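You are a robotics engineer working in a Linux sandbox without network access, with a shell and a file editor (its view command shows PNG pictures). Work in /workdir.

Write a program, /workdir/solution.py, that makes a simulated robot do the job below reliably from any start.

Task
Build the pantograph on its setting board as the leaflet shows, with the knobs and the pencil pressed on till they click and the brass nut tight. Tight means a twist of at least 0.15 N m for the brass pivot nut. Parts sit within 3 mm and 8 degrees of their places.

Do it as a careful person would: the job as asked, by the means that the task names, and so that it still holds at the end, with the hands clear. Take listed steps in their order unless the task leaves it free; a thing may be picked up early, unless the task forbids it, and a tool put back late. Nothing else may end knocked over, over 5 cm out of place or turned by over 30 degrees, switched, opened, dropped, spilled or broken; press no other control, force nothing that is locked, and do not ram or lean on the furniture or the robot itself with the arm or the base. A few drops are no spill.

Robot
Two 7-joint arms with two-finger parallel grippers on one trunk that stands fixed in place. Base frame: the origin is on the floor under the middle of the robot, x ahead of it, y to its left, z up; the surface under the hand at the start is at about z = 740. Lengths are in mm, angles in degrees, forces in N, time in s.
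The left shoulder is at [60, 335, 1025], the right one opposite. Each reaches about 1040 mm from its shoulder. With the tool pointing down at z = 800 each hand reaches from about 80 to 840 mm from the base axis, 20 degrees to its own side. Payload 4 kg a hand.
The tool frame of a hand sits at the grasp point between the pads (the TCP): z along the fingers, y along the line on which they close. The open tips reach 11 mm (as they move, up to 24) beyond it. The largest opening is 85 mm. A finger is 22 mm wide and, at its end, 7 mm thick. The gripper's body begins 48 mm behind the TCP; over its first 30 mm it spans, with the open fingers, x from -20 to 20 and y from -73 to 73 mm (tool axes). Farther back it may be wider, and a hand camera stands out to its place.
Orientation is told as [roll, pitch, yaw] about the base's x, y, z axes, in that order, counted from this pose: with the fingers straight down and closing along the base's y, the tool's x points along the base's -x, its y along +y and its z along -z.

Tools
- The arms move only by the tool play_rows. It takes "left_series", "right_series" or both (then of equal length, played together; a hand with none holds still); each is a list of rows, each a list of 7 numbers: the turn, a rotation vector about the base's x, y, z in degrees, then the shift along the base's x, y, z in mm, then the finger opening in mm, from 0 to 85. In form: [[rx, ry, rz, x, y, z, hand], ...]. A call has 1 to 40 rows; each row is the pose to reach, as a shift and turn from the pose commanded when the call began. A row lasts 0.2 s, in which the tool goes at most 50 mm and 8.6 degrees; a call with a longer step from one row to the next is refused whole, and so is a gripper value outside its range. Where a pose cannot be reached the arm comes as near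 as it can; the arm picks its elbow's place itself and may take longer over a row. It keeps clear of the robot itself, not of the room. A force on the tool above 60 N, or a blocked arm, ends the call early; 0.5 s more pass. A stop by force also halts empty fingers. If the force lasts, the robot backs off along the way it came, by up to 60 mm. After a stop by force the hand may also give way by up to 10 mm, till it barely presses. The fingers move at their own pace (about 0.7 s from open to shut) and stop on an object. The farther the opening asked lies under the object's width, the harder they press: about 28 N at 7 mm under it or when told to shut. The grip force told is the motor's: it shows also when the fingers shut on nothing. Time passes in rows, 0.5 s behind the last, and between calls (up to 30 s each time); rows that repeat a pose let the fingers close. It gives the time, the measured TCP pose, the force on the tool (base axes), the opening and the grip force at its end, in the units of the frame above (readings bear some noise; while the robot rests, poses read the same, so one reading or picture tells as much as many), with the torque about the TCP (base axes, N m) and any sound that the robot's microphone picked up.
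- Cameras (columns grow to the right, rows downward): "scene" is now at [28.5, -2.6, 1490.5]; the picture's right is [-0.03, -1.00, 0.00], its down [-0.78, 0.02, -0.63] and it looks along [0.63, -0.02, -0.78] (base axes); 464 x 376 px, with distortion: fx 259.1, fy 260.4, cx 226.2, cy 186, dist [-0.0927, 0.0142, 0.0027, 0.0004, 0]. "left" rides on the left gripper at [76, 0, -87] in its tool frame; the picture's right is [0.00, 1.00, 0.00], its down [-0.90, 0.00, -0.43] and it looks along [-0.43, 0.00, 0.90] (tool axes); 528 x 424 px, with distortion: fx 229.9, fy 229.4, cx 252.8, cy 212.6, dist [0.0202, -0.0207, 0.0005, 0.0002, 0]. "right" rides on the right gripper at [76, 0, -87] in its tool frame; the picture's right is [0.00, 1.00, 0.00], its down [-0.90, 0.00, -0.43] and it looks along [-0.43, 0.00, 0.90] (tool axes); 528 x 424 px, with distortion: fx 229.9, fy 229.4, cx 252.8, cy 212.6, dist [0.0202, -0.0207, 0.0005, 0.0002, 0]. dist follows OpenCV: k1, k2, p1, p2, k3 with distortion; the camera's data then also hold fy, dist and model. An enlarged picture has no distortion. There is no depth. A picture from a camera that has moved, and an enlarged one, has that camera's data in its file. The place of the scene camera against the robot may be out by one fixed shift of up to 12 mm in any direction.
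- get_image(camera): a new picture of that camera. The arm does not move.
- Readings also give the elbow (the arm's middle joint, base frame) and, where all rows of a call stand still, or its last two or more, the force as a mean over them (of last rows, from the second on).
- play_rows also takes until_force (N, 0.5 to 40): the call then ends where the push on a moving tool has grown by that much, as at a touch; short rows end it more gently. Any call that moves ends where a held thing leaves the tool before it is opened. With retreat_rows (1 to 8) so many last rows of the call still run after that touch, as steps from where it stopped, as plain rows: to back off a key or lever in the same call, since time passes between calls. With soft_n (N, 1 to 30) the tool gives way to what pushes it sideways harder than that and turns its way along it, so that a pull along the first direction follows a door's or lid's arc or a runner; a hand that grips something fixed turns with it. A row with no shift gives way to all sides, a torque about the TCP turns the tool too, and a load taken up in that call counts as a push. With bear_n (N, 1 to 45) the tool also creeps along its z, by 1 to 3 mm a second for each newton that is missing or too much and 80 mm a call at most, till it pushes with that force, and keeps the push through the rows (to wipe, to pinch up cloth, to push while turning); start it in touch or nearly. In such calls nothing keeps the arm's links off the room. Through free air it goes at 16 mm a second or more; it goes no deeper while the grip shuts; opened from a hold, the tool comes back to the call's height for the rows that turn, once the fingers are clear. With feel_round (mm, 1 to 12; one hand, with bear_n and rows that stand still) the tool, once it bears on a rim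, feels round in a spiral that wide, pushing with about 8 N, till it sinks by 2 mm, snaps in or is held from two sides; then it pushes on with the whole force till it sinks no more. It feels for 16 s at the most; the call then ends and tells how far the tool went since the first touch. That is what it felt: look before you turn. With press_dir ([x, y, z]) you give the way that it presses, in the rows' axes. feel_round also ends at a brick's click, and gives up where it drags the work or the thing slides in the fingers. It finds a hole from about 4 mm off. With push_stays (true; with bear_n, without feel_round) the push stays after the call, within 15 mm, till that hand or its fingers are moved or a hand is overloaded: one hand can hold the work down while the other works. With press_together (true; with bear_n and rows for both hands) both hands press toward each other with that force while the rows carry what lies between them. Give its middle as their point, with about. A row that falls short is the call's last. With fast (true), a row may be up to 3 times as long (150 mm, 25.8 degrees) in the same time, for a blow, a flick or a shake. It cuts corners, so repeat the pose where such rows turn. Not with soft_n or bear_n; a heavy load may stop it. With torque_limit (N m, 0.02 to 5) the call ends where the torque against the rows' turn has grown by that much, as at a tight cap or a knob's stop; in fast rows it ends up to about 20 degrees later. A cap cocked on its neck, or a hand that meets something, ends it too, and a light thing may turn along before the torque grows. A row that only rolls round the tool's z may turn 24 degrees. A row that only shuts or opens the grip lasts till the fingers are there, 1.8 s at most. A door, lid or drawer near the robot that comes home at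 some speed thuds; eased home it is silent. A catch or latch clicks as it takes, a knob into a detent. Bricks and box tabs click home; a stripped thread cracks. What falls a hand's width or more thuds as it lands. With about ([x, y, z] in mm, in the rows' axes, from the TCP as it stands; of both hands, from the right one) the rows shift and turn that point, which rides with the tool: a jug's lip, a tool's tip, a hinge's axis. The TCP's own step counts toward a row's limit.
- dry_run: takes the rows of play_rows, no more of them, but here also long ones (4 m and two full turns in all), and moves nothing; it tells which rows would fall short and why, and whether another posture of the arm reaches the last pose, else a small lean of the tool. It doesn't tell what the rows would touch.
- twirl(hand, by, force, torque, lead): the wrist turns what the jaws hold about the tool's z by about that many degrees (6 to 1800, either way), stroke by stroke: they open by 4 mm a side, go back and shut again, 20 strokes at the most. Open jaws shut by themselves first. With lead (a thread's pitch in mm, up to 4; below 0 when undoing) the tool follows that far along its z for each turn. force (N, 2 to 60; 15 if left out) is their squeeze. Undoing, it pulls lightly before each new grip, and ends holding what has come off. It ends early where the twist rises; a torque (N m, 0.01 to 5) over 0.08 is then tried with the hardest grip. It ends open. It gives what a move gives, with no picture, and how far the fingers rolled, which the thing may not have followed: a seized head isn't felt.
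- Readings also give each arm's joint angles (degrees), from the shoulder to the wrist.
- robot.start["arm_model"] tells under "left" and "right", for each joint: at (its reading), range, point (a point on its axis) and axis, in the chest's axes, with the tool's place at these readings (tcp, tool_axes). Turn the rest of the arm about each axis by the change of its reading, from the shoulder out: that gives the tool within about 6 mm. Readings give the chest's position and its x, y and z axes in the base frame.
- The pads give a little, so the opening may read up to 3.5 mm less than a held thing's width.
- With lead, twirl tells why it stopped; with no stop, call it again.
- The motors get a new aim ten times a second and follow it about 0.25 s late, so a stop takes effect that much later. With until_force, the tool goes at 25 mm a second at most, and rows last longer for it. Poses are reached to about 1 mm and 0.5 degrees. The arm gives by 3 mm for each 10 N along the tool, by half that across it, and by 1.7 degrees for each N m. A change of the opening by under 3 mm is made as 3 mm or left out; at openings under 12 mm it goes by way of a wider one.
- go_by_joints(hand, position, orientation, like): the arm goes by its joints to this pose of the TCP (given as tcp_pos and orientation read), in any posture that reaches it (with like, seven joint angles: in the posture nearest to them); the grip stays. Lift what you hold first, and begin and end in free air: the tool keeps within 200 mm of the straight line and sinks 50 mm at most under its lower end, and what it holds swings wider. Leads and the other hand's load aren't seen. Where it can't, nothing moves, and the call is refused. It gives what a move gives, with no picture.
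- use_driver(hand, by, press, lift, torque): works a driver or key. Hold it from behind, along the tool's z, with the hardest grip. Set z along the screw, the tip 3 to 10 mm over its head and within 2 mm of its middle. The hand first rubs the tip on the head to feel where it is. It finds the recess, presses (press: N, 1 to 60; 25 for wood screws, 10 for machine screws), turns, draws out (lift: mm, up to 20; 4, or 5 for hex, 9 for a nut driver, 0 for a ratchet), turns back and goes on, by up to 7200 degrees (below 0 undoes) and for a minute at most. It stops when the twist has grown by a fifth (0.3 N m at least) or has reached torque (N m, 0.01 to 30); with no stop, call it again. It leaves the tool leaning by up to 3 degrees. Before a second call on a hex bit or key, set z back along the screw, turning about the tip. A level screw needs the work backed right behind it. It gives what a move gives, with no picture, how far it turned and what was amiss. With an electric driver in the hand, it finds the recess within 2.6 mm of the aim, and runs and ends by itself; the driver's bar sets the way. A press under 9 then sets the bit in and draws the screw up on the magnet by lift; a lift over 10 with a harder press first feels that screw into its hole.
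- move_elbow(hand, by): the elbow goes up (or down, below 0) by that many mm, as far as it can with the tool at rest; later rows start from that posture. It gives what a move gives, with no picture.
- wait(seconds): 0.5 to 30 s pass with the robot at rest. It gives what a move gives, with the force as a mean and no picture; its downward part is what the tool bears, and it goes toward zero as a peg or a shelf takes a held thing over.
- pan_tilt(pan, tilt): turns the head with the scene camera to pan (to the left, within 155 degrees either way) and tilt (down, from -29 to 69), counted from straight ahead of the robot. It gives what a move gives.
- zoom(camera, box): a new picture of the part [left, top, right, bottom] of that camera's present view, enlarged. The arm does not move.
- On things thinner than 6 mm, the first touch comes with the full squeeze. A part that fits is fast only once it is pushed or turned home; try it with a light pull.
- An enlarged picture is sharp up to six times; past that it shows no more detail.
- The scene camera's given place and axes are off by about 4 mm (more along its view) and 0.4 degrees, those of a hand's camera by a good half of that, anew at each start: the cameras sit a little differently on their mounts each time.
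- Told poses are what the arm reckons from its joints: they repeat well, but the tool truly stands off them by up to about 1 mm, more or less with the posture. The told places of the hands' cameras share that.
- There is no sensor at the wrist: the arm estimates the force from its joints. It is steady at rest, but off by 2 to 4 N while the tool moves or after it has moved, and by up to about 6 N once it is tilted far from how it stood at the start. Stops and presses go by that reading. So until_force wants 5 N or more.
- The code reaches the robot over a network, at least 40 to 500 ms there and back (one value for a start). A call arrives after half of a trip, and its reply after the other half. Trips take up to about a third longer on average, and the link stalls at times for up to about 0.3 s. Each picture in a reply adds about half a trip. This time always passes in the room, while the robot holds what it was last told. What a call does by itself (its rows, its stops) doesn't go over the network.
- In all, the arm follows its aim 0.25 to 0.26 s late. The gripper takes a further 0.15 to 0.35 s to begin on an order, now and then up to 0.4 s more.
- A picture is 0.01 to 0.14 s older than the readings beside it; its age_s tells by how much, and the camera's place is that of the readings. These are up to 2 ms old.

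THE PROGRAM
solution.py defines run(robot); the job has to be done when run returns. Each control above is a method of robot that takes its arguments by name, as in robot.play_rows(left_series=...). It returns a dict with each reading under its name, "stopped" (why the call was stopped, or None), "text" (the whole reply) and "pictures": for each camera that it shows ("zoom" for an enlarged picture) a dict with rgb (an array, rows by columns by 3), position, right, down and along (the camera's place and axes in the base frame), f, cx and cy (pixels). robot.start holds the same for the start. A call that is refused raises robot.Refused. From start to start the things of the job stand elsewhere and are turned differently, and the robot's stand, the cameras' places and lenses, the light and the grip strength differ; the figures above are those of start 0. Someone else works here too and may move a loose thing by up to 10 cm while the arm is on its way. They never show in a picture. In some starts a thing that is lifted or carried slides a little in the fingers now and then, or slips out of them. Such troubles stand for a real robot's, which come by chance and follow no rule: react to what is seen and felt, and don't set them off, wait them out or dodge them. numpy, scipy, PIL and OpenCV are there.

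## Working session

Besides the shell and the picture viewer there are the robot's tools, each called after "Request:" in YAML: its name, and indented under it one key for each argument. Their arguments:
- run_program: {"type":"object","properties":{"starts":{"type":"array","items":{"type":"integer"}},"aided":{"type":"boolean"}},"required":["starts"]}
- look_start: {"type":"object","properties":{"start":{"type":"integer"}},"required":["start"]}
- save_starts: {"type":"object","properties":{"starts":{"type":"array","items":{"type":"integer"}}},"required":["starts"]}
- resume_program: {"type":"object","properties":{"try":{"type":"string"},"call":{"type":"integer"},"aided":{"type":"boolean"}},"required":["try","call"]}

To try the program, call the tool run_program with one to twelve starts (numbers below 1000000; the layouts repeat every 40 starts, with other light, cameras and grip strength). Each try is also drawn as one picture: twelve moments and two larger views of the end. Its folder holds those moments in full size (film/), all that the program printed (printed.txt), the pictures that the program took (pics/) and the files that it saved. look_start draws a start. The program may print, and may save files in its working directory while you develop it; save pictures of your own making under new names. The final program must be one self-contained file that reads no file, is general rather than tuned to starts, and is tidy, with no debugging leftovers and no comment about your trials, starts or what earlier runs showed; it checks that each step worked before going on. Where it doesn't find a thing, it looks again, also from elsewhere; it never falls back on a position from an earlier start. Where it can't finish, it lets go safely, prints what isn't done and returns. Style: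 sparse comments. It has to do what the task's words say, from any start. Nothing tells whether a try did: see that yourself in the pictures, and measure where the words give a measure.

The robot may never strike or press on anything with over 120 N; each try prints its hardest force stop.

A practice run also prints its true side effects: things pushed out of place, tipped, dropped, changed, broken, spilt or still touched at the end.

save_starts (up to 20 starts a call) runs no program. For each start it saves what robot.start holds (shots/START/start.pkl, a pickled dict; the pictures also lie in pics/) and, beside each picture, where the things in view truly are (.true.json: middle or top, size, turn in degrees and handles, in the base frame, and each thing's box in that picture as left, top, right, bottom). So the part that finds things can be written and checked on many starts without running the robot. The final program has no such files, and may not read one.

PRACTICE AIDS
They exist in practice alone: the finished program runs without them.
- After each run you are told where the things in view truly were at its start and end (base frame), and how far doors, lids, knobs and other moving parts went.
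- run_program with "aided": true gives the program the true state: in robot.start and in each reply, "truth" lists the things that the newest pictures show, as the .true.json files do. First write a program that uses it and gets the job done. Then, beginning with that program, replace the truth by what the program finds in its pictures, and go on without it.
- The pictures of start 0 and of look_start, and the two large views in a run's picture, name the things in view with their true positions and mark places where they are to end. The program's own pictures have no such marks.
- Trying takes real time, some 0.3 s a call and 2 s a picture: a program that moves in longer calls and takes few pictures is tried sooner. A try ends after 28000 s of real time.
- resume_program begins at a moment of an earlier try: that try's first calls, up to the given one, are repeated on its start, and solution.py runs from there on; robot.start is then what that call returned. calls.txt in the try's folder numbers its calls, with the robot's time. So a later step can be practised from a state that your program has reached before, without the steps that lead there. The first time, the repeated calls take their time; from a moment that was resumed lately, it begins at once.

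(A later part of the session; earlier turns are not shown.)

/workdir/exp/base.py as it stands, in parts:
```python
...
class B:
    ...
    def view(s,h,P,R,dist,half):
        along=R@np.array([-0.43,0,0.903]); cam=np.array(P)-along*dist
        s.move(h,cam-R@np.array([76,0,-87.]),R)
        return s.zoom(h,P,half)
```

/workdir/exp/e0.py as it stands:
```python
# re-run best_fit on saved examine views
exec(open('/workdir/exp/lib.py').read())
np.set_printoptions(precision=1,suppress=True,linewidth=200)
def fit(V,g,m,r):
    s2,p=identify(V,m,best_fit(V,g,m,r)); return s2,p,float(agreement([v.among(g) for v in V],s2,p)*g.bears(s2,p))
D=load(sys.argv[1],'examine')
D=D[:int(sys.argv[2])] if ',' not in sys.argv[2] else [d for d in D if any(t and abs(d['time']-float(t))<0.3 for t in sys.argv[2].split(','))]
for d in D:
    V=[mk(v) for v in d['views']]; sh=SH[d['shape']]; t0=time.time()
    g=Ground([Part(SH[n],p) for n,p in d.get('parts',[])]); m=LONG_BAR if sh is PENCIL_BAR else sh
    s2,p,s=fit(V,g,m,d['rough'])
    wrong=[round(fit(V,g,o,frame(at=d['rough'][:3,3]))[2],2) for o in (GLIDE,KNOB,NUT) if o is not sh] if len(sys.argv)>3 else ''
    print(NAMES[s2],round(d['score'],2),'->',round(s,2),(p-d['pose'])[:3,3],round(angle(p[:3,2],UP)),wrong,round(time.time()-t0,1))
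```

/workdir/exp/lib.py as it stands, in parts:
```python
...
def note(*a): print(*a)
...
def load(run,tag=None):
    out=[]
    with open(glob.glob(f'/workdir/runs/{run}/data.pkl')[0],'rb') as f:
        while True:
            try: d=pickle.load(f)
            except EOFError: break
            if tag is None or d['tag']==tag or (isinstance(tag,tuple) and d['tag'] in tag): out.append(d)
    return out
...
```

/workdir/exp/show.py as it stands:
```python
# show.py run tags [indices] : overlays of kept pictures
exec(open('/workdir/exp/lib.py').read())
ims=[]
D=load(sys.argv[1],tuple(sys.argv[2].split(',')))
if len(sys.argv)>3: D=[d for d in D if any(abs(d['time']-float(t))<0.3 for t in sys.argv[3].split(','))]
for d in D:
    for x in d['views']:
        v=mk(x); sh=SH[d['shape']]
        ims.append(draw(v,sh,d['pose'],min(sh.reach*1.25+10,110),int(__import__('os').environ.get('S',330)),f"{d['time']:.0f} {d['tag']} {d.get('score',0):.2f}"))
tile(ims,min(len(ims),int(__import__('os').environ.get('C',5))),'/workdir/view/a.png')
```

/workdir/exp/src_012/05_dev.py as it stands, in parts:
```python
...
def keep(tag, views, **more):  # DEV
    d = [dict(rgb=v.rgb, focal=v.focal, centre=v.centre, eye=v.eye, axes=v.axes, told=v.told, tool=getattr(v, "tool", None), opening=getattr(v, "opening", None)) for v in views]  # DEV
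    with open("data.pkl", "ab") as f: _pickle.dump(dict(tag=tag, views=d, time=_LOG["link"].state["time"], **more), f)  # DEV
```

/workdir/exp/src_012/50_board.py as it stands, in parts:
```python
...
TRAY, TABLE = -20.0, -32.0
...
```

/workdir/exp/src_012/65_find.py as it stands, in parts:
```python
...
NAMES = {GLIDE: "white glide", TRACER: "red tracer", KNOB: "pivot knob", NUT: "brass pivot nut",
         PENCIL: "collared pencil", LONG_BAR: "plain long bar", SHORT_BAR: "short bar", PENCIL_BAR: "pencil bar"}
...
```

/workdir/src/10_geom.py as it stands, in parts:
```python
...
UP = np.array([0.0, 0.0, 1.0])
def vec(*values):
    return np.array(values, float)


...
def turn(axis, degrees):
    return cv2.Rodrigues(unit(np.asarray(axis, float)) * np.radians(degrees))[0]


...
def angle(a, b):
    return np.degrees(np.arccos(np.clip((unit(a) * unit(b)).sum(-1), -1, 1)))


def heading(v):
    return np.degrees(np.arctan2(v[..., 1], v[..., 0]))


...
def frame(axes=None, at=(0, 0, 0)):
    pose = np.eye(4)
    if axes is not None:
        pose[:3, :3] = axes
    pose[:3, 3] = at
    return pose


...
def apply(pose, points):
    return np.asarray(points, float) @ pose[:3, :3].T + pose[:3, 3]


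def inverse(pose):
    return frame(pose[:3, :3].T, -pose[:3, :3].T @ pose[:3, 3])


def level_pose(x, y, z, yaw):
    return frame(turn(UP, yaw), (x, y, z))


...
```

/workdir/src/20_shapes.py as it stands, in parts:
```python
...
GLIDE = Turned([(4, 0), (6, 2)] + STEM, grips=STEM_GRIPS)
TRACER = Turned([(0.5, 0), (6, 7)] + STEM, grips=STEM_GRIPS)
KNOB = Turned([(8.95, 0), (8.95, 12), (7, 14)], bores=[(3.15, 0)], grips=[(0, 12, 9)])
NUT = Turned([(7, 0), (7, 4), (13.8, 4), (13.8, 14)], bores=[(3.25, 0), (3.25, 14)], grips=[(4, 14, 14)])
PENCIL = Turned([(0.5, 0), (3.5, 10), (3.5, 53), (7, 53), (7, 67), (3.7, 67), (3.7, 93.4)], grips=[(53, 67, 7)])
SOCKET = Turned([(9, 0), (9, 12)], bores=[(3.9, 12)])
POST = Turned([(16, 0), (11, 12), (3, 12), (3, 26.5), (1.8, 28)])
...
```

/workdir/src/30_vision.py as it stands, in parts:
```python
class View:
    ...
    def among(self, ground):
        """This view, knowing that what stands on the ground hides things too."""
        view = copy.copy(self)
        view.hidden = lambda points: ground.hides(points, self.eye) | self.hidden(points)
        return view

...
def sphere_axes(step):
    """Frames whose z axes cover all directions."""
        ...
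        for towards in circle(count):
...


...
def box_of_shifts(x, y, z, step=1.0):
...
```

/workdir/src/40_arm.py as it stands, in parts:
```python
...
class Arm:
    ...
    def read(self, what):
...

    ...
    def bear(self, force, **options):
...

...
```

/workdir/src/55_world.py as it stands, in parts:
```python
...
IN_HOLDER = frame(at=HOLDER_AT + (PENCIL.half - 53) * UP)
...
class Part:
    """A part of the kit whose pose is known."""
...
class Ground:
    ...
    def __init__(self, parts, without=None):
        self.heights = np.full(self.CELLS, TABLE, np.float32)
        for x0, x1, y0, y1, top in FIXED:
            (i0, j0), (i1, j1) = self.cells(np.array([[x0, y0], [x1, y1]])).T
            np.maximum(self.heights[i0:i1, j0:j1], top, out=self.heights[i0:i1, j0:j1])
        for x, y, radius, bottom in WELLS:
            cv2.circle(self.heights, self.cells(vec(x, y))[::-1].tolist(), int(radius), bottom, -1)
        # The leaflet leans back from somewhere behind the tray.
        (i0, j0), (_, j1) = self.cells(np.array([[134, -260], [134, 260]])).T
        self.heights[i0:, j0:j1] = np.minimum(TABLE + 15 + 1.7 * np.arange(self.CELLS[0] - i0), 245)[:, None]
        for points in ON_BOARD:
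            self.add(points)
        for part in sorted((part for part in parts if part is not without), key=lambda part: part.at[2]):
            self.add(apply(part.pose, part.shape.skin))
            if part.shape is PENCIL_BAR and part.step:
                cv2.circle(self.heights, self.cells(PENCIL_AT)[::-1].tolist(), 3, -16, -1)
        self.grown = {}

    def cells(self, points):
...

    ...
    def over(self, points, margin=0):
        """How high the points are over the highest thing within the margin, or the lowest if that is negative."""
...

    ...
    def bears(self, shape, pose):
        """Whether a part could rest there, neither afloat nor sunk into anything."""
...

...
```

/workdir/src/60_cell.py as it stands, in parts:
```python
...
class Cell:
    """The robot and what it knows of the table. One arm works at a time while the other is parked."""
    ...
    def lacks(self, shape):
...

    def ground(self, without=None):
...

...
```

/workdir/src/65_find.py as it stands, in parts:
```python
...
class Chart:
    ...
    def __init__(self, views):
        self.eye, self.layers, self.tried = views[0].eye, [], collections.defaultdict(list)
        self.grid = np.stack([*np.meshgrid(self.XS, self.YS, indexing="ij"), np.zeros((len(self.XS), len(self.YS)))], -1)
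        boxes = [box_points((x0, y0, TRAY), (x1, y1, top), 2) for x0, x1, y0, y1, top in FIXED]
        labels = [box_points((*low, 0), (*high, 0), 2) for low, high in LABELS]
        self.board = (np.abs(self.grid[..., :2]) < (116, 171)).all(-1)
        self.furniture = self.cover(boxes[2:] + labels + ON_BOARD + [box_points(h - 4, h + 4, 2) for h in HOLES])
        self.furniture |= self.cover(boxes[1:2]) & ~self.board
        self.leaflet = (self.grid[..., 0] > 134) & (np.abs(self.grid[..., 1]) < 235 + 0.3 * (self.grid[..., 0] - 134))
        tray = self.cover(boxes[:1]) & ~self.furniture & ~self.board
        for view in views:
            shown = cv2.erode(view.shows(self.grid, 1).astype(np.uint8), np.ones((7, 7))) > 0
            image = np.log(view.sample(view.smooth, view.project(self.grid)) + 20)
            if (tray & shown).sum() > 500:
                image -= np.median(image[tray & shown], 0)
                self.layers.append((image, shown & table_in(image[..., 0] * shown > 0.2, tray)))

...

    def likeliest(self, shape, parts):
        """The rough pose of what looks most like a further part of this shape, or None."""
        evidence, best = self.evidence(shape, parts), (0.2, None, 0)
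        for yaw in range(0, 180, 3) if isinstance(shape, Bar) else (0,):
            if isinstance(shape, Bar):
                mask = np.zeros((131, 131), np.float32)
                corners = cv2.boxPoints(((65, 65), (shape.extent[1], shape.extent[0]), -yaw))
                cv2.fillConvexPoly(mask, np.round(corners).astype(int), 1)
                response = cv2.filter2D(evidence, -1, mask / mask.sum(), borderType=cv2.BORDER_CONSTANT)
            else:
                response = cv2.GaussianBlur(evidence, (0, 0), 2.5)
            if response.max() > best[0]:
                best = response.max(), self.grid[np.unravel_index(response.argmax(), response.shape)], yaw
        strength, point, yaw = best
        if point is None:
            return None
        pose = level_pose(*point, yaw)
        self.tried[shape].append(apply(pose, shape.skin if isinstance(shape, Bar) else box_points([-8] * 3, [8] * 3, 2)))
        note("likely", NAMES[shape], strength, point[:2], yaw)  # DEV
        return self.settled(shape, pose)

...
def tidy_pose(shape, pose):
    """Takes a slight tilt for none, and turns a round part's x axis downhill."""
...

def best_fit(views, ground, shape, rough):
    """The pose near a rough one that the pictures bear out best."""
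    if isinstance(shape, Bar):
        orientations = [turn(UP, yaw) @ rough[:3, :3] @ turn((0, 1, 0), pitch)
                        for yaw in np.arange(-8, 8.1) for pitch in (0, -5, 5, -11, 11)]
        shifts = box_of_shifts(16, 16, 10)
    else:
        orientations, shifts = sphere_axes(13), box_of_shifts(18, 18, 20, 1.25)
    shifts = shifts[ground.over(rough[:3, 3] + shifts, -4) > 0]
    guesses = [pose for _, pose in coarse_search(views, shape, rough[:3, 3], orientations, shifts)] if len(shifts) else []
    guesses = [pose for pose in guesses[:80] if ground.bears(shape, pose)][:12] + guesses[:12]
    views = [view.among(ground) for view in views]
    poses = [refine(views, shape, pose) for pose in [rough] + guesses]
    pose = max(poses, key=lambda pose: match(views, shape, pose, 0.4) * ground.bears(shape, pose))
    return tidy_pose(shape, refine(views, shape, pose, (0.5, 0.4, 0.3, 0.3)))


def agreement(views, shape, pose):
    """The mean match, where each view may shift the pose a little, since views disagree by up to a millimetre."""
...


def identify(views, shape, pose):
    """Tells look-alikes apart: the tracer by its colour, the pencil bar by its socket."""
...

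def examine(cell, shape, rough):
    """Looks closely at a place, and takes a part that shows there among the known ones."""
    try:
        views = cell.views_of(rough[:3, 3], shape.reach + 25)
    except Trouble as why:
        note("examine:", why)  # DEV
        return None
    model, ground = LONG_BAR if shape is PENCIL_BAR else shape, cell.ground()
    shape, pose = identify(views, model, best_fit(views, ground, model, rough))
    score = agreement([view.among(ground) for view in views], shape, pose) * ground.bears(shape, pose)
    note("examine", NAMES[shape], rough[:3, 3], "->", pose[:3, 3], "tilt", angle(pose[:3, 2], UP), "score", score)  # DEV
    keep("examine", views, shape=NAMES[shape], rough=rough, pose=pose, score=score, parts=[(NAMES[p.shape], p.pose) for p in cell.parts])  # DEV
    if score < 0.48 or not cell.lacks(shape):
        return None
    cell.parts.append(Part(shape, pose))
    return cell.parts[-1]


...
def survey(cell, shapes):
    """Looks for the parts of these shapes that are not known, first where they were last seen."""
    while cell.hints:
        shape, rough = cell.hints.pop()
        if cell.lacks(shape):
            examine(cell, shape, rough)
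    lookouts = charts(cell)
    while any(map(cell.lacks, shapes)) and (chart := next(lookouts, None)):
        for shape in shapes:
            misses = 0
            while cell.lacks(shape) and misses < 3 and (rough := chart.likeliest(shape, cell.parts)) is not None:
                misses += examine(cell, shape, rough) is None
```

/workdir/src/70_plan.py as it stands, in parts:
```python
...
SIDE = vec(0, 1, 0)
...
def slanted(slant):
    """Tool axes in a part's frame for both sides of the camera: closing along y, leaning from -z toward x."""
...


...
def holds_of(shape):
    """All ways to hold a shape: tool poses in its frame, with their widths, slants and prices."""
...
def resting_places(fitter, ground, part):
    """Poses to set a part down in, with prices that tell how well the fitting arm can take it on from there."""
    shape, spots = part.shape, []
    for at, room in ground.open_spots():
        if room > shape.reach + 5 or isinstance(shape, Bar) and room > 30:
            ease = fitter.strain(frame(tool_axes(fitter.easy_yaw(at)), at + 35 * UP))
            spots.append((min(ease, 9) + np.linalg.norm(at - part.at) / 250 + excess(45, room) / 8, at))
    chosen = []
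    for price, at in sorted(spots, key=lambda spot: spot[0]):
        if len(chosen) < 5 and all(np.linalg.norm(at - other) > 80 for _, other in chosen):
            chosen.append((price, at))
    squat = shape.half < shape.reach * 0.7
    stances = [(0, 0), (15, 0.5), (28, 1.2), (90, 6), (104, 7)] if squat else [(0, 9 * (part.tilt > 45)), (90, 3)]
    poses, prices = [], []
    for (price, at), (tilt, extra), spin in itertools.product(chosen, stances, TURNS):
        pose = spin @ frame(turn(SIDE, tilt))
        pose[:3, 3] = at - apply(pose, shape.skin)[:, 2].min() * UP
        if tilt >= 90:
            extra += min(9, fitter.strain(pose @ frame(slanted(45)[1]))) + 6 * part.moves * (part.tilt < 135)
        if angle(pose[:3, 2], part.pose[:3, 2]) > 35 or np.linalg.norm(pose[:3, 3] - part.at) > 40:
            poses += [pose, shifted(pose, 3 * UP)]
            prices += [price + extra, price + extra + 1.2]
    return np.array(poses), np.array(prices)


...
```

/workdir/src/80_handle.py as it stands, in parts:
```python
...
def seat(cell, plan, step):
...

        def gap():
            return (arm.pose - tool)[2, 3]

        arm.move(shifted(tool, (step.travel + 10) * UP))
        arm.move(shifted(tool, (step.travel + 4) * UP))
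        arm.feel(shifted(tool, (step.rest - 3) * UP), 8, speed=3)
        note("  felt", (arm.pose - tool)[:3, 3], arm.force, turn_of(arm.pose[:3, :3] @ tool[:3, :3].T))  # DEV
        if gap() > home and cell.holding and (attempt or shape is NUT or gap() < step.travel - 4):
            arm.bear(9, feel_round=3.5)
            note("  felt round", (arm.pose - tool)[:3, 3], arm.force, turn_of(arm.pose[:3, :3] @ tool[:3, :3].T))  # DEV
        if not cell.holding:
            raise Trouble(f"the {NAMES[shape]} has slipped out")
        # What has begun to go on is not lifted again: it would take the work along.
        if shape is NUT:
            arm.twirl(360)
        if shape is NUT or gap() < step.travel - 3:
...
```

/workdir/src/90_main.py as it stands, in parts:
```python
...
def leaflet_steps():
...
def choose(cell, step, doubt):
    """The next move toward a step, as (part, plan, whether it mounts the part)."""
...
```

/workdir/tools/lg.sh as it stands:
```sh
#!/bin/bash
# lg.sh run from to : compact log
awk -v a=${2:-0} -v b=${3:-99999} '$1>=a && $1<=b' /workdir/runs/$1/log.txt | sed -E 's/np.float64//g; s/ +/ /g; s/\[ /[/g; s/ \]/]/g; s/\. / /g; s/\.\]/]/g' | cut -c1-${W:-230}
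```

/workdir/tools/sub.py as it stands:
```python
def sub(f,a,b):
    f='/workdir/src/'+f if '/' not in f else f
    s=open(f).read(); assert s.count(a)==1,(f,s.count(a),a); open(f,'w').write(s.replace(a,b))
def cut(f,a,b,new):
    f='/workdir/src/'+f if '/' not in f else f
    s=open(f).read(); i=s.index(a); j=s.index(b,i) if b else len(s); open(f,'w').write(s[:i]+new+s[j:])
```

View /workdir/view/a.png

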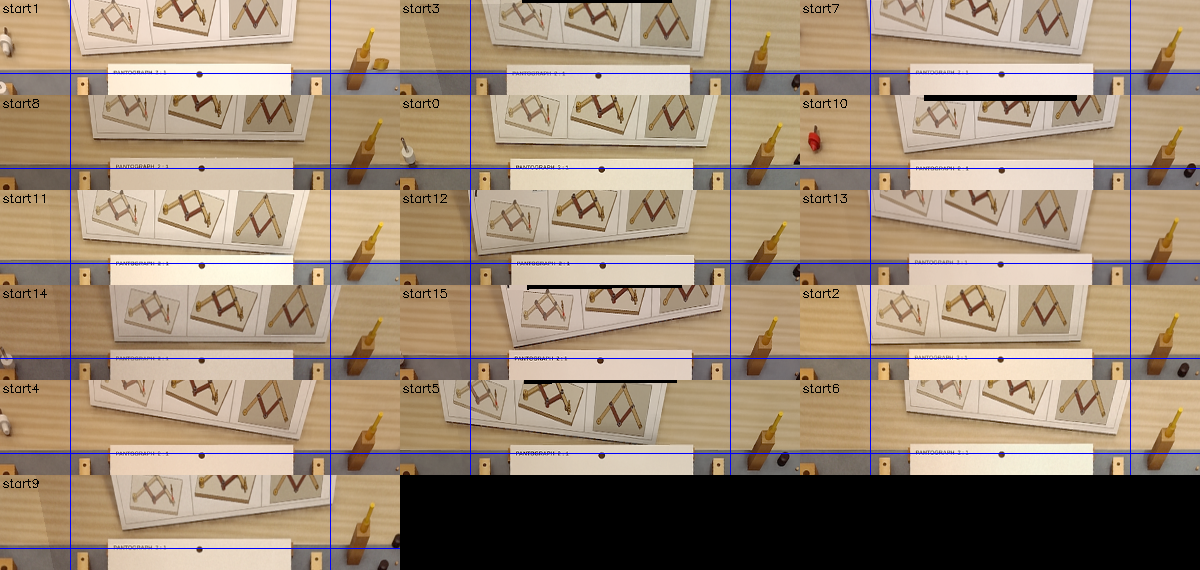

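```bash
cd /workdir && python3 - <<'E'
exec(open('tools/sub.py').read())
sub('src/55_world.py','''        (i0, j0), (_, j1) = self.cells(np.array([[134, -260], [134, 260]])).T
        self.heights[i0:, j0:j1] = np.minimum(TABLE + 15 + 1.7 * np.arange(self.CELLS[0] - i0), 245)[:, None]
''','''        for x, y in ((180, 310), (134, 260)):
            (i0, j0), (_, j1) = self.cells(np.array([[x, -y], [x, y]])).T
            self.heights[i0:, j0:j1] = np.minimum(TABLE + 15 + 1.7 * np.arange(self.CELLS[0] - i0), 245)[:, None]
''')
f='src/65_find.py'
sub(f,'< 235 + 0.3 *','< 268 + 0.3 *')
sub(f,'''    def likeliest(self, shape, parts):
        """The rough pose of what looks most like a further part of this shape, or None."""
        evidence, best = self.evidence(shape, parts), (0.2, None, 0)''','''    def likeliest(self, shape, parts, least):
        """The rough pose of what looks most like a further part of this shape, or None if the likeness is too weak."""
        evidence, best = self.evidence(shape, parts), (least, None, 0)''')
sub(f,'''def best_fit(views, ground, shape, rough):
    """The pose near a rough one that the pictures bear out best."""''','''def best_fit(views, ground, shape, rough, sight, spread):
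    """The pose near a rough one, or along its line of sight, that the pictures bear out best."""''')
sub(f,'''        shifts = box_of_shifts(16, 16, 10)
    else:
        orientations, shifts = sphere_axes(13), box_of_shifts(18, 18, 20, 1.25)
''','''        shifts = box_of_shifts(spread, spread, 12)
    else:
        orientations, shifts = sphere_axes(13), box_of_shifts(spread, spread, 25, 1.25)
    shifts = shifts + shifts[:, 2:] * (sight / sight[2] - UP)
''')
sub(f,'def examine(cell, shape, rough):','def examine(cell, shape, rough, sight=UP):')
sub(f,'shape.reach + 25)','shape.reach + 35)')
sub(f,'''    shape, pose = identify(views, model, best_fit(views, ground, model, rough))
    score = agreement([view.among(ground) for view in views], shape, pose) * ground.bears(shape, pose)
    note("examine", NAMES[shape], rough[:3, 3], "->", pose[:3, 3], "tilt", angle(pose[:3, 2], UP), "score", score)  # DEV
    keep("examine", views, shape=NAMES[shape], rough=rough, pose=pose, score=score, parts=[(NAMES[p.shape], p.pose) for p in cell.parts])  # DEV
    if score < 0.48 or not cell.lacks(shape):
        return None
    cell.parts.append(Part(shape, pose))
    return cell.parts[-1]
''','''    for spread in (16, 34):
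        shape, pose = identify(views, model, best_fit(views, ground, model, rough, sight, spread))
        score = agreement([view.among(ground) for view in views], shape, pose) * ground.bears(shape, pose)
        note("examine" if spread < 20 else "  wider", NAMES[shape], rough[:3, 3], "->", pose[:3, 3], "tilt", angle(pose[:3, 2], UP), "score", score)  # DEV
        if spread > 20 or score > 0.48: keep("examine", views, shape=NAMES[shape], rough=rough, sight=sight, pose=pose, score=score, parts=[(NAMES[p.shape], p.pose) for p in cell.parts])  # DEV
        if score > 0.48 and cell.lacks(shape):
            cell.parts.append(Part(shape, pose))
            return cell.parts[-1]
    return None
''')
sub(f,'''            misses = 0
            while cell.lacks(shape) and misses < 3 and (rough := chart.likeliest(shape, cell.parts)) is not None:
                misses += examine(cell, shape, rough) is None''','''            least = 0.25
            while cell.lacks(shape) and (rough := chart.likeliest(shape, cell.parts, least)) is not None:
                least += 0.09 * (examine(cell, shape, rough, chart.eye - rough[:3, 3]) is None)''')
sub('exp/e0.py','''def fit(V,g,m,r):
    s2,p=identify(V,m,best_fit(V,g,m,r));''','''def fit(V,g,m,r):
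    s2,p=identify(V,m,best_fit(V,g,m,r,d.get('sight',UP),int(__import__('os').environ.get('SP',16))));''')
E
SP=34 python3 exp/e0.py 018_start0 98.0,103.7,215.5,222.5; W=220 tools/lg.sh 018_start11 985 1042; W=220 tools/lg.sh 018_start11 235 270
```

```text
white glide 0.18 -> 0.7 [-4.1  0.7 10.9] 0  2.0
white glide 0.21 -> 0.71 [-4.8  7.2 -0.1] 0  1.9
white glide 0.23 -> 0.7 [-11.  -11.1  14.6] 0  1.9
 993.0 #501 > twirl the twist at the wrist rose to the torque asked for {'fingers rolled': 193.0, 'strokes': 4}
 993.0 #501 twirled [-71.15 139.08 48.68] 40.8
1005.1 #502 > twirl the twist at the wrist rose to the torque asked for {'fingers rolled': 1.0, 'strokes': 2}
1005.1 #502 twirled [-71.45 138.98 48.78] 40.8
1007.2 #505 glance [-0.85 -0.39 0] [0 0 0] score 0.74
1007.2 #505 == the pencil mount right price 3.01 part [100.63 -299.88 30.63] 0.0 pick [0 0 180] place [0 0 -150] to [-70 -140 33.7] 0.0 w 14.0 [27 27] [0 0 34.81]
1012.4 #507 glance [0.4 0.4 0] [0 0 0] score 0.83
1018.3 #510 closed 14.1 33.2 [-0.04 -0.17 -0.16] [-0.3 -1.2 1.4]
1021.0 #511 > play_rows stopped in row 11 (right hand): the held thing left the tool {'heard': 'thud'}
1021.0 #511 FAILED the right arm was stopped: stopped in row 11 (right hand): the held thing left the tool; the commanded pose is now the measured one
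1022.2 #512 recover [-83.26 -149.52 145.18] 0.0
1024.9 #514 TROUBLE the right arm was stopped: stopped in row 11 (right hand): the held thing left the tool; the commanded pose is now the measured one
1028.6 #518 examine pencil [-83.21 -149.63 10] -> [-98.07 -164.82 27.55] tilt 140.41 score 0.21
1035.1 #523 likely pencil 0.76 [-104 -198] 0
1040.4 #527 examine pencil [-95.91 -202.65 -12.5] -> [-88.26 -208.19 -13.59] tilt 84.59 score 0.56
1040.4 #527 TROUBLE the pencil cannot be taken
 237.2 #141 examine white glide [-139.36 309.73 -8.12] -> [-138.1 312.92 -8.72] tilt 91.1 score 0.6
 237.2 #141 == the white glide in the right hole mount left price 22.89 part [-138.1 312.92 -8.72] 91.1 pick [-0 46.1 -29.32] place [0 -45 -105] to [14.85 -70 11.1] 0.0 w 6.0 [19 19] [-17.34 -0 30.49]
 244.8 #144 glance [-0.07 -0.06 0] [-0 0 -0.41] score 0.74
 249.3 #147 closed 6.0 31.4 [0.07 0.49 0.14] [0.4 -1.7 0.4]
 249.3 #147 reset [34.1 73.8 42.3 57.2 -21.3 102.7 -148.4]
 258.8 #150 in hand [-0.12 0.66 -1.13] -1.34 score 0.59 0.59 width 6.0
 258.8 #150 mark [-0.59 -1.51 0] 0.9
 258.8 #150 revised [0 -43.66 15] [14.85 -70 11.1] 0.0
 258.8 #150 reset [21.8 64 -0.7 53.9 -49.4 65.7 -74.2]
 264.9 #152 > play_rows stopped in row 7 (left hand): the held thing left the tool {'heard': 'thud'}
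 264.9 #152 FAILED the left arm was stopped: stopped in row 7 (left hand): the held thing left the tool; the commanded pose is now the measured one
 266.2 #153 recover [-76.66 278.44 201.97] 0.0
 268.6 #155 TROUBLE the left arm was stopped: stopped in row 7 (left hand): the held thing left the tool; the commanded pose is now the measured one
```

```bash
cd /workdir && S=400 C=2 python3 exp/show.py 018_start11 examine 1040.4; cat exp/p0.py | head -30; W=190 tools/lg.sh 018_start11 | grep "==" | head -12 | cut -d' ' -f2,4-; W=190 tools/lg.sh 018_start15 | grep "==" | head -11 | cut -d' ' -f2,4-
```

```text
# offline planner test on the truths of saved starts
import json,sys,time,pickle
exec(open('/workdir/solution.py').read())
def note(*a): pass
class R:
    class Refused(Exception): pass
for s in map(int,sys.argv[1:]):
    r=R(); r.start=pickle.load(open(f'/workdir/shots/{s}/start.pkl','rb'))
    cell=Cell(r); seen={}
    for c in ['scene','left','right']:
        for t in json.load(open(f'/workdir/shots/{s}/pics/000_{c}.true.json'))['things']: seen[(t['name'],tuple(t['centre']))]=t
    b=[t for t in seen.values() if t['name']=='setting board'][0]['centre']
    base=inverse(level_pose(b[0],b[1],772,0))
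    for a in cell.arms: a.camera.base=base
    rng=np.random.default_rng(s)
    for t in seen.values():
        for sh,n in NAMES.items():
            if n==t['name']:
                at=apply(base,t['centre'])-(6*UP if sh is PENCIL_BAR else 0)
                p=level_pose(*at,0 if isinstance(sh,Bar) else t['yaw'])@frame(turn(SIDE,t['tilt']))
                cell.parts.append(Part(sh,tidy_pose(sh,p)))
    print('start',s,b)
    for step in leaflet_steps():
        for k in range(5):
            if not any(p.shape is step.shape and not p.mounted for p in cell.parts): print('  (missing)',step.name); break
            t0=time.time()
            try: part,plan,m=choose(cell,step)
            except Trouble as e: print('  FAIL',step.name,e,[(p.at,p.tilt) for p in cell.parts if p.shape is step.shape and not p.mounted]); break
            if not m or part.tilt>5 or plan.price>10 or len(sys.argv)==2:
                print('  ',step.name[4:22],'M' if m else 'move',plan.arm.name[0],round(float(plan.price),1),part.at.round(),round(part.tilt),tool_angles(plan.pick).round(),tool_angles(plan.place).round(),'' if m else (plan.target[:3,3].round(),round(angle(plan.target[:3,2],UP))),plan.width,f'{time.time()-t0:.1f}s')
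168.2 == the white glide in the apex hole mount left price 6.16 part [97.05 407.41 4.59] 0.0 pick [0 15 180] place [0 15 150] to [99.7 0 11.1] 0.0 w 6.0 [19 19] [-9.82 0 34.35]
193.7 == the white glide in the left hole mount left price 4.28 part [-168.08 380.09 4.54] 0.0 pick [0 0 165] place [0 0 135] to [14.85 70 11.1] 0.0 w 22.0 [35 35] [0 0 16.12]
213.7 == the white glide in the right hole move left price 9.22 part [-190.2 312.38 -18.52] 77.82 pick [14.67 -2.33 -176.79] place [0 -15 150] to [-140 310 -9.02] 90.0 w 22.0 [35 35] [
237.2 == the white glide in the right hole mount left price 22.89 part [-138.1 312.92 -8.72] 91.1 pick [-0 46.1 -29.32] place [0 -45 -105] to [14.85 -70 11.1] 0.0 w 6.0 [19 19] [-17.34
284.1 == the white glide in the right hole mount right price 14.94 part [-163.45 334.88 -8.32] 89.53 pick [-20.59 42.62 142.99] place [-0 -45 -60] to [14.85 -70 11.1] 0.0 w 6.0 [19 19]
316.5 == the red tracer in the tracer hole move left price 11.24 part [18.39 430.98 -19.01] 79.14 pick [-15 10.86 58.29] place [0 0 150] to [-140 320 -9.02] 90.0 w 22.0 [35 35] [-20.5 
351.2 == the red tracer in the tracer hole mount left price 22.08 part [-137.25 325.56 -8.7] 91.93 pick [0 46.93 -29.04] place [-0 -45 45] to [-70 0 11.1] 0.0 w 6.0 [19 19] [-17.34 0 3
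383.0 == the plain long bar mount left price 4.56 part [-25.7 225.75 -7.68] 0.0 pick [0 0 -179.99] place [0 0 140.48] to [14.85 70 16] 0.0 w 20.0 [33 33] [-32 0 16.82]
404.1 == the lower short bar mount left price 3.38 part [-25.73 290.53 -7.53] 0.0 pick [0 0 -179.97] place [0 0 140.48] to [-27.57 -35 16] 0.0 w 20.0 [33 33] [0 0 16.82]
423.4 == the upper short bar mount right price 2.75 part [-24.6 -289.98 -7.75] 0.0 pick [0 0 -180] place [0 0 -140.48] to [-27.57 35 24] 0.0 w 20.0 [33 33] [0 0 16.82]
448.8 == the pencil bar mount right price 4.79 part [-24.48 -224.87 -7.57] 0.0 pick [-0 -10 180] place [0 -10 -140.48] to [14.85 -70 24] 0.0 w 20.0 [33 33] [-28.82 0 18.04]
467.8 == the knob on the apex pin mount right price 7.55 part [-139.56 -285.16 -12.7] 0.0 pick [0 0 180] place [0 0 -150] to [99.7 0 35] 0.0 w 18.0 [31 31] [0 0 20.4]
175.4 == the white glide in the apex hole mount left price 5.93 part [108.58 391.38 3.94] 0.0 pick [0 15 180] place [0 15 150] to [99.7 0 11.1] 0.0 w 6.0 [19 19] [-9.82 0 34.35]
210.9 == the white glide in the left hole mount left price 13.21 part [48.2 470.14 -21.81] 90.18 pick [0 45.18 89.98] place [0 -45 60] to [14.85 70 11.1] 0.0 w 6.0 [19 19] [-17.34 0 30
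240.2 == the white glide in the left hole move left price 10.01 part [-187.62 318.48 -19.02] 75.33 pick [-14.5 0.16 -178.86] place [0 -15 150] to [-140 290 -9.02] 90.0 w 22.0 [35 35] [
265.6 == the white glide in the left hole mount left price 21.55 part [-136.42 295.31 -9.61] 90.39 pick [0 45.39 -30.77] place [0 -45 60] to [14.85 70 11.1] 0.0 w 6.0 [19 19] [-16.28 0
305.0 == the white glide in the left hole move left price 9.62 part [140.13 513.75 -21.25] 90.21 pick [0 -0.21 160.06] place [0 0 -180] to [-140 320 -9.02] 90.0 w 22.0 [35 35] [-18.22 
331.8 == the white glide in the left hole move left price 14.25 part [-140.45 327.41 -10.03] 90.37 pick [0 -0.37 -179.3] place [0 0 120] to [-140 320 -9.02] 90.0 w 22.0 [29 35] [-18.22
357.5 == the white glide in the left hole mount left price 13.03 part [-139.46 321.34 -9.65] 90.12 pick [0 45.12 -59.59] place [0 -45 60] to [14.85 70 11.1] 0.0 w 6.0 [19 19] [-16.28 -
387.1 == the white glide in the right hole move left price 15.72 part [-98.69 257.1 -9.77] 90.55 pick [0 -0.55 -170.18] place [0 0 150] to [-140 280 -9.02] 90.0 w 6.0 [13 19] [-21.52 -
413.9 == the white glide in the right hole mount left price 21.2 part [-140.23 280.37 -9.37] 90.14 pick [0 45.14 -29.96] place [-0 -45 30] to [14.85 -70 11.1] 0.0 w 6.0 [19 19] [-17.34
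448.9 == the red tracer in the tracer hole mount left price 15.3 part [14.76 466.23 -21.41] 90.65 pick [-0 45.65 77.55] place [0 -45 60] to [-70 0 11.1] 0.0 w 6.0 [19 19] [-17.34 0 30.
472.8 == the plain long bar mount left price 4.36 part [-25.07 225.57 -8.77] 0.0 pick [0 -10 179.97] place [0 -10 140.48] to [14.85 70 16] 0.0 w 20.0 [33 33] [-28.82 -0 18.04]
```

View /workdir/view/a.png

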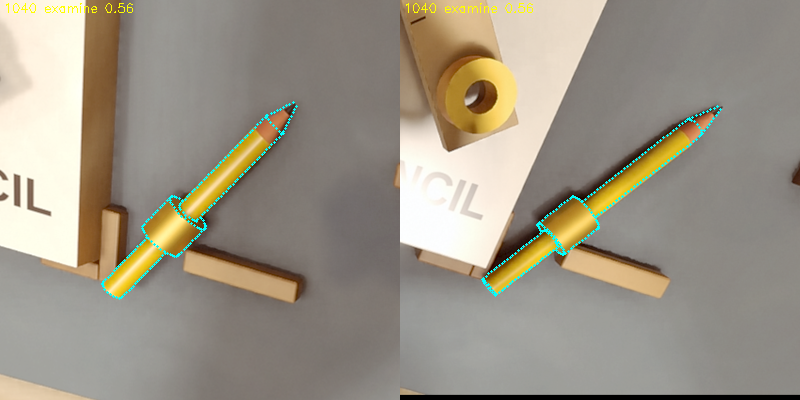

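```bash
cd /workdir && f(){ echo "-- $1"; W=170 tools/lg.sh 018_start$1 $2 $3 | grep -vE "closed|twirled" | cut -d' ' -f2,4- | sed -E 's/to \[.*//'; }; f 9 205 243;  f 2 425 457; f 5 232 265; f 12 512 542; f 13 206 238
```

```text
-- 9
208.0 glance [0.24 -0.14 0] [0 0 0] score 0.74
216.6 in hand [-0.94 0.05 0.77] 0.81 score 0.67 0.67 width 22.1
216.6 mark [-0.43 -0.19 0] 0.94
221.1 > play_rows stopped in row 5 (left hand): touch 
221.1 felt [0.06 -0.13 10.23] [-1.5 0.3 -0.7] [0.13 0.03 -0.04]
224.3 in hand [0.07 -0.05 -0.21] 0.08 score 0.67 0.66 width 22.1
224.3 mark [-0.31 -0.09 0] 0.92
228.8 > play_rows stopped in row 5 (left hand): touch 
228.8 felt [0.31 -0 10.64] [-2.2 1 0.7] [0.02 0.23 -0.04]
237.7 > play_rows stopped in row 8 (left hand): it sank and bears again, or is held from two sides {'the left tool went since the first touch': [-2.5, 0.7, 0.2]}
237.7 felt round [-2.79 0.6 -0.06] [-1.9 -0.1 0.7] [-0.34 -1.99 0.26]
241.0 glance [0.96 -0.66 -0.28] [-0.14 -0.55 0] score 0.75
241.0 == the white glide in the right hole mount right price 4.98 part [-178.24 68.61 4.35] 0.0 pick [0 0 -120] place [0 0 -150] 
-- 2
426.9 glance [-1.56 -0.93 0.55] [-0.57 0.57 0] score 0.66
426.9 == the red tracer in the tracer hole mount left price 3.96 part [-158.96 129.85 4.36] 0.0 pick [0 0 150] place [0 0 135] 
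432.6 glance [-0.42 0.42 0] [0 0 0] score 0.81
440.8 in hand [-0.69 0.01 0.68] 1.14 score 0.74 0.74 width 21.6
440.8 mark [-0.5 0.5 0] 0.87
445.1 > play_rows stopped in row 6 (left hand): touch 
445.1 felt [0.58 0.06 6.7] [-1.5 -0.9 1.1] [-0.17 0.12 -0.07]
452.7 > play_rows stopped in row 8 (left hand): it sank and bears again, or is held from two sides {'the left tool went since the first touch': [-1.4, 1.7, -0.1]}
452.7 felt round [-0.92 1.96 -0.4] [-0.7 -1.7 1] [-1.01 -1.02 0.13]
456.2 glance [-0.18 -0.83 0.08] [-0.49 -0.45 0] score 0.84
456.2 == the plain long bar mount left price 4.52 part [-24.87 225.1 -7.7] 0.0 pick [0 0 -180] place [0 0 140.48] 
-- 5
235.1 > play_rows stopped in row 6 (left hand): touch 
235.1 felt [0.66 -0.32 10.42] [-1.5 -1.8 1.7] [-0.24 0.04 -0]
238.0 in hand [-0.51 0.21 0.38] -0.96 score 0.63 0.63 width 6.1
238.0 mark [-0.66 0.13 0] 0.8
241.9 > play_rows stopped in row 6 (left hand): touch 
241.9 felt [0.34 -0.38 10] [-3.4 -1.19 1.7] [0.02 0.02 -0.01]
259.7 > play_rows {'the left tool went since the first touch': [0.9, -0.2, -2.4]}
259.7 felt round [1.24 -0.58 -3.1] [-4.1 0.71 7] [-0.13 -0.12 -0.51]
263.2 glance [-0.69 0.59 2.49] [3.58 3.23 -0.03] score 0.52
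263.2 == the white glide in the right hole mount left price 6.32 part [-174.76 431.03 -7.42] 0.0 pick [0 -15 180] place [0 -15 0] 
-- 12
514.0 likely brass nut 1.06 [-154 -96] 0
521.1 examine brass nut [-146.69 -99.62 -12.5] -> [-147.1 -101.23 -12.61] tilt 0.0 score 0.78
521.1 == the brass nut mount right price 3.51 part [-147.1 -101.23 -12.61] 0.0 pick [0 0 -165] place [0 0 -135] 
524.3 glance [-0.16 0.03 0] [0 0 0] score 0.77
531.5 in hand [-0.66 0.17 0.71] 0.31 score 0.67 0.67 width 28.0
531.5 mark [0.42 -0.14 0] 0.53
535.4 felt [0.34 0.19 6.58] [1 1.4 5.4] [-0.42 0.7 -0.03]
541.0 > play_rows stopped in row 8 (right hand): it sank and bears again, or is held from two sides {'the right tool went since the first touch': [-2.0, -1.4, -0.3]
541.0 felt round [-2.16 -1.51 4.08] [-1.9 0.1 2.2] [0.99 -0.58 -0.83]
-- 13
206.9 > play_rows stopped in row 6 (right hand): touch 
206.9 felt [0.15 0.43 10.66] [-1.7 -0.7 0.2] [-0.12 -0.19 -0.03]
210.4 in hand [0.12 0.03 0.11] 0.01 score 0.69 0.66 width 6.0
210.4 mark [-0.31 -0.08 0] 0.79
215.2 > play_rows stopped in row 6 (right hand): touch 
215.2 felt [0.38 0.08 10.38] [-0.4 -0.2 0.1] [0.09 0.04 0.05]
233.1 > play_rows {'the right tool went since the first touch': [0.1, 0.7, -1.7]}
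233.1 felt round [0.77 0.58 -2.02] [-2.7 0.9 7.2] [0.26 -0.44 0.02]
237.2 glance [-0.41 -0.83 2.04] [-0.33 1.16 -0] score 0.61
237.2 == the white glide in the left hole mount left price 4.43 part [-142.11 399.5 4.19] 0.0 pick [0 0 135] place [0 0 150] 
```

```bash
cd /workdir && python3 - <<'E'
exec(open('tools/sub.py').read())
sub('src/20_shapes.py','''(3.7, 67), (3.7, 93.4)], grips=[(53, 67, 7)])''','''(3.7, 67), (3.7, 93.4)],
                grips=[(53, 67, 7), (71, 92, 3.7), (26, 49, 3.5)])''')
f='src/70_plan.py'
sub(f,'''    stances = [(0, 0), (15, 0.5), (28, 1.2), (90, 6), (104, 7)] if squat else [(0, 9 * (part.tilt > 45)), (90, 3)]
''','''    stances = [(0, 0), (15, 0.5), (28, 1.2), (90, 6), (104, 7)] if squat else [(90, 3)]
    if shape in (GLIDE, TRACER):
        stances.append((0, 9 * (part.tilt > 45)))
''')
sub(f,'frame(slanted(45)[1])','frame(slanted(45)[int(squat)])')
f='src/80_handle.py'
sub(f,'''        if gap() > home and cell.holding and (attempt''','''        if gap() > home and cell.holding:
            arm.bear(8)
            note("  bore", (arm.pose - tool)[:3, 3], arm.force)  # DEV
        if gap() > home and cell.holding and (attempt''')
E
grep -n "squat" src/70_plan.py; python3 - <<'E'
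exec(open('/workdir/exp/lib.py').read())
for s in NAMES: print(NAMES[s], s.half, s.reach, s.half < s.reach*0.7, len(holds_of(s)[0]))
E
ls shots
```

```text
121:    squat = shape.half < shape.reach * 0.7
122:    stances = [(0, 0), (15, 0.5), (28, 1.2), (90, 6), (104, 7)] if squat else [(90, 3)]
130:            extra += min(9, fitter.strain(pose @ frame(slanted(45)[int(squat)]))) + 6 * part.moves * (part.tilt < 135)
white glide 24.1 24.429695045169925 False 1292
red tracer 24.1 24.153053637169773 False 1292
short bar 4.0 69.0 True 714
plain long bar 4.0 124.0 True 714
pencil bar 4.0 124.0 True 714
knob 7.0 11.362328106510565 True 926
brass nut 7.0 15.47384890710776 True 870
pencil 46.7 46.846344574577 False 2022
0
1
10
11
12
13
14
15
16
17
18
19
2
20
21
22
23
3
4
5
6
7
8
9
```

```bash
cd /workdir && python3 - <<'E'
exec(open('tools/sub.py').read())
f='src/70_plan.py'
sub(f,'''    squat = shape.half < shape.reach * 0.7
    stances = [(0, 0), (15, 0.5), (28, 1.2), (90, 6), (104, 7)] if squat else [(90, 3)]
    if shape in (GLIDE, TRACER):
        stances.append((0, 9 * (part.tilt > 45)))
''','''    squat = shape in (KNOB, NUT)
    stances = [(0, 0)] if isinstance(shape, Bar) else [(90, 3)]
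    if squat:
        stances = [(0, 0), (15, 0.5), (28, 1.2), (90, 6), (104, 7)]
    if shape in (GLIDE, TRACER):
        stances.append((0, 9 * (part.tilt > 45)))
''')
E
cat > exp/p1.py <<'E'
# p1.py shape n seed : planner on random dropped poses
import sys,time,pickle,json,glob
exec(''.join(open(f).read() for f in sorted(glob.glob('/workdir/src/[0-9]*.py'))))
def note(*a): pass
np.set_printoptions(precision=0,suppress=True,linewidth=200)
class R:
    class Refused(Exception): pass
SH={n:s for s,n in NAMES.items()}; shape=SH[sys.argv[1]]; N=int(sys.argv[2]); seed=int(sys.argv[3])
def drop(g,shape,rng):
    while True:
        xy=vec(rng.uniform(-215,125),rng.uniform(-430,430) if rng.random()<.4 else rng.uniform(-230,230),0); yaw=rng.uniform(0,360)
        bar=isinstance(shape,Bar)
        t0=0 if bar else 90 if shape.half>10 else rng.choice([0,0,90,180])
        sk=shape.skin[::3]; x=np.r_[xy[:2],yaw,t0,0]
        def pose(x):
            p=level_pose(x[0],x[1],0,x[2])@frame(turn(SIDE,x[3])@turn((1,0,0),x[4]))
            p[2,3]-=g.over(apply(p,sk)).min(); return p
        best=pose(x)
        for k in range(350):
            y=x+rng.normal(size=5)*(1.5,1.5,3,4,3*bar)*(rng.random(5)<.6)*(0.4 if bar else 1); p=pose(y)
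            if p[2,3]<best[2,3]-0.02 : x,best=y,p
        if best[0,3]<128 and (not bar or apply(best,sk)[:,0].max()<140): return tidy_pose(shape,best)
fails=[]
for n in range(N):
    rng=np.random.default_rng(seed*1000+n); s=rng.integers(24)
    r=R(); r.start=pickle.load(open(f'/workdir/shots/{s}/start.pkl','rb')); cell=Cell(r)
    b=[t for c in ['scene','left','right'] for t in json.load(open(f'/workdir/shots/{s}/pics/000_{c}.true.json'))['things'] if t['name']=='setting board'][0]['centre']
    for a in cell.arms: a.camera.base=inverse(level_pose(b[0],b[1],772,0))
    steps=leaflet_steps(); k=rng.choice([i for i,st in enumerate(steps) if st.shape is shape]); step=steps[k]
    for st in steps[:k]: p=Part(st.shape,st.pose); p.step=st; p.fast=True; cell.parts.append(p)
    for i,y in ((4,225),(5,290),(6,-290),(7,-225)):
        if i>k: cell.parts.append(Part(steps[i].shape,level_pose(-25,y,-4-4,0)))
    if shape is not PENCIL: cell.parts.append(Part(PENCIL,IN_HOLDER))
    part=Part(shape,drop(cell.ground(),shape,rng)); others=[p for p in cell.parts if p.shape is shape and p.step is None]
    for o in others: o.step=steps[0]
    cell.parts.append(part); out=f'{n} b{b[:2]} {part.at} t{part.tilt:.0f} h{heading(part.pose[:3,2 if not isinstance(shape,Bar) else 0]):.0f}'; t0=time.time(); first=part.pose
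    for j in range(6):
        try: p,plan,m=choose(cell,step,0)
        except Trouble as e: out+=' FAIL'; fails.append((s,k,first,j)); break
        out+=f" | {'M' if m else 'mv'}{plan.arm.name[0]} {plan.price:.0f}"+('' if m or p is part else ' other')
        if m: break
        p.pose=plan.target; p.moves+=1
    else: out+=' LOOP'
    if 'FAIL' in out or 'LOOP' in out or len(sys.argv)>4 or j>2: print(out,f'{time.time()-t0:.0f}s',flush=True)
print(sys.argv[1],len(fails),'fail of',N)
pickle.dump(fails,open(f'/tmp/fails_{sys.argv[1][-4:]}.pkl','wb'))
E
export OMP_NUM_THREADS=1; (timeout 550 python3 exp/p1.py pencil 25 1 v > /tmp/a.txt 2>&1 &  timeout 550 python3 exp/p1.py "white glide" 25 1 v > /tmp/b.txt 2>&1; wait); cat /tmp/a.txt /tmp/b.txt
```

```text
0 b[595.0, -60.0] [ -10. -137.    6.] t85 h-163 | mvr 11 | Mr 13 3s
1 b[645.0, 90.0] [-224.  307.  -26.] t86 h30 | mvl 9 | Ml 15 1s
2 b[595.0, -60.0] [-94. -51.   6.] t85 h121 | Mr 10 0s
3 b[645.0, -60.0] [-129.   73.  -14.] t85 h-91 FAIL 1s
4 b[645.0, -10.0] [-213. -103.  -26.] t85 h-132 | Ml 12 0s
5 b[595.0, -60.0] [101. 121.   6.] t85 h-46 | mvl 9 | Mr 16 1s
6 b[595.0, -110.0] [ -11. -226.  -14.] t85 h-77 | mvr 7 | Mr 13 1s
7 b[645.0, 40.0] [  62. -137.    6.] t85 h-137 | Mr 10 0s
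8 b[695.0, -60.0] [ 58. 436. -26.] t85 h-5 | mvl 19 | Ml 18 1s
9 b[645.0, -10.0] [-108. -195.   -4.] t105 h-55 | mvr 13 | mvr 12 | Mr 17 2s
10 b[595.0, 40.0] [-32. 221. -14.] t86 h-55 | mvl 8 | Ml 15 1s
11 b[645.0, -60.0] [ -26. -361.  -14.] t85 h44 | mvr 8 | Mr 14 1s
12 b[645.0, -10.0] [ 50. 308. -14.] t85 h165 | mvl 6 | Ml 15 1s
13 b[595.0, 90.0] [-192.  -21.  -26.] t85 h-100 | Mr 16 0s
14 b[595.0, -60.0] [-15. 228. -14.] t85 h-179 | Mr 10 0s
15 b[645.0, -10.0] [  -8. -189.  -14.] t85 h3 FAIL 1s
16 b[595.0, -10.0] [-63.  76.   6.] t85 h158 | Mr 9 0s
17 b[645.0, -110.0] [70. 48. 18.] t109 h7 | mvr 19 | Mr 16 1s
18 b[645.0, 90.0] [-47. 162.   6.] t85 h176 | mvl 10 | Ml 13 1s
19 b[695.0, -60.0] [-89. 152.   6.] t85 h78 | Ml 10 0s
20 b[595.0, -10.0] [-126.  189.  -14.] t85 h25 | Ml 14 0s
21 b[595.0, -60.0] [-193. -181.  -26.] t85 h81 FAIL 1s
22 b[595.0, -10.0] [97. 67.  6.] t83 h-175 | mvl 9 | Ml 11 1s
23 b[645.0, -60.0] [ 93. 111.   6.] t85 h-64 | mvl 13 | Ml 18 1s
24 b[645.0, -10.0] [-125.  330.  -14.] t85 h-148 | Ml 10 0s
pencil 3 fail of 25
0 b[595.0, -60.0] [  -8. -135.   11.] t110 h-169 | mvr 6 | Mr 10 2s
1 b[645.0, 90.0] [-210.  308.  -21.] t90 h27 | mvl 9 | Ml 11 1s
2 b[595.0, -60.0] [-93. -50.  11.] t110 h114 | mvl 6 | Ml 10 1s
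3 b[645.0, -60.0] [-133.   68.   -9.] t110 h-87 FAIL 1s
4 b[645.0, -10.0] [-171. -103.   -9.] t90 h-137 | Ml 13 0s
5 b[595.0, -60.0] [101. 119.  11.] t90 h-59 | mvl 8 | Mr 10 1s
6 b[595.0, -110.0] [ -12. -224.    5.] t106 h-77 | mvr 7 | Mr 10 1s
7 b[645.0, 40.0] [  59. -141.   11.] t110 h-147 | mvr 6 | Mr 11 1s
8 b[695.0, -60.0] [ 62. 432. -21.] t90 h-10 FAIL 1s
9 b[645.0, -10.0] [-104. -195.   -5.] t123 h-50 | mvr 17 | Mr 11 1s
10 b[595.0, 40.0] [-37. 226.   5.] t123 h-57 | mvl 8 | Ml 11 1s
11 b[645.0, -60.0] [ -25. -363.   -9.] t110 h38 | mvr 9 | Mr 12 1s
12 b[645.0, -10.0] [ 50. 310.  -9.] t90 h178 | mvl 8 | Ml 11 1s
13 b[595.0, 90.0] [-193.  -26.  -21.] t110 h-97 | mvr 14 | Ml 10 1s
14 b[595.0, -60.0] [-17. 223.   5.] t109 h-168 | mvl 6 | Ml 10 1s
15 b[645.0, -10.0] [  -6. -188.   -9.] t110 h18 | mvr 8 other FAIL 3s
16 b[595.0, -10.0] [-64.  69.  11.] t90 h149 | Ml 10 0s
17 b[645.0, -110.0] [65. 45. 11.] t110 h26 | mvr 10 | Mr 11 1s
18 b[645.0, 90.0] [-49. 153.  11.] t100 h167 | mvl 9 | Ml 10 1s
19 b[695.0, -60.0] [-89. 159.  10.] t118 h78 | mvr 16 | mvl 12 | Mr 16 3s
20 b[595.0, -10.0] [-117.  198.   -9.] t110 h21 | mvl 6 other FAIL 3s
21 b[595.0, -60.0] [-194. -179.  -21.] t110 h65 | mvl 15 | Mr 10 1s
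22 b[595.0, -10.0] [97. 67. 11.] t90 h-175 | Ml 12 0s
23 b[645.0, -60.0] [ 93. 114.  11.] t90 h-64 | mvl 9 | Mr 11 1s
24 b[645.0, -10.0] [-127.  331.   -9.] t90 h-135 | Ml 15 1s
white glide 4 fail of 25
```

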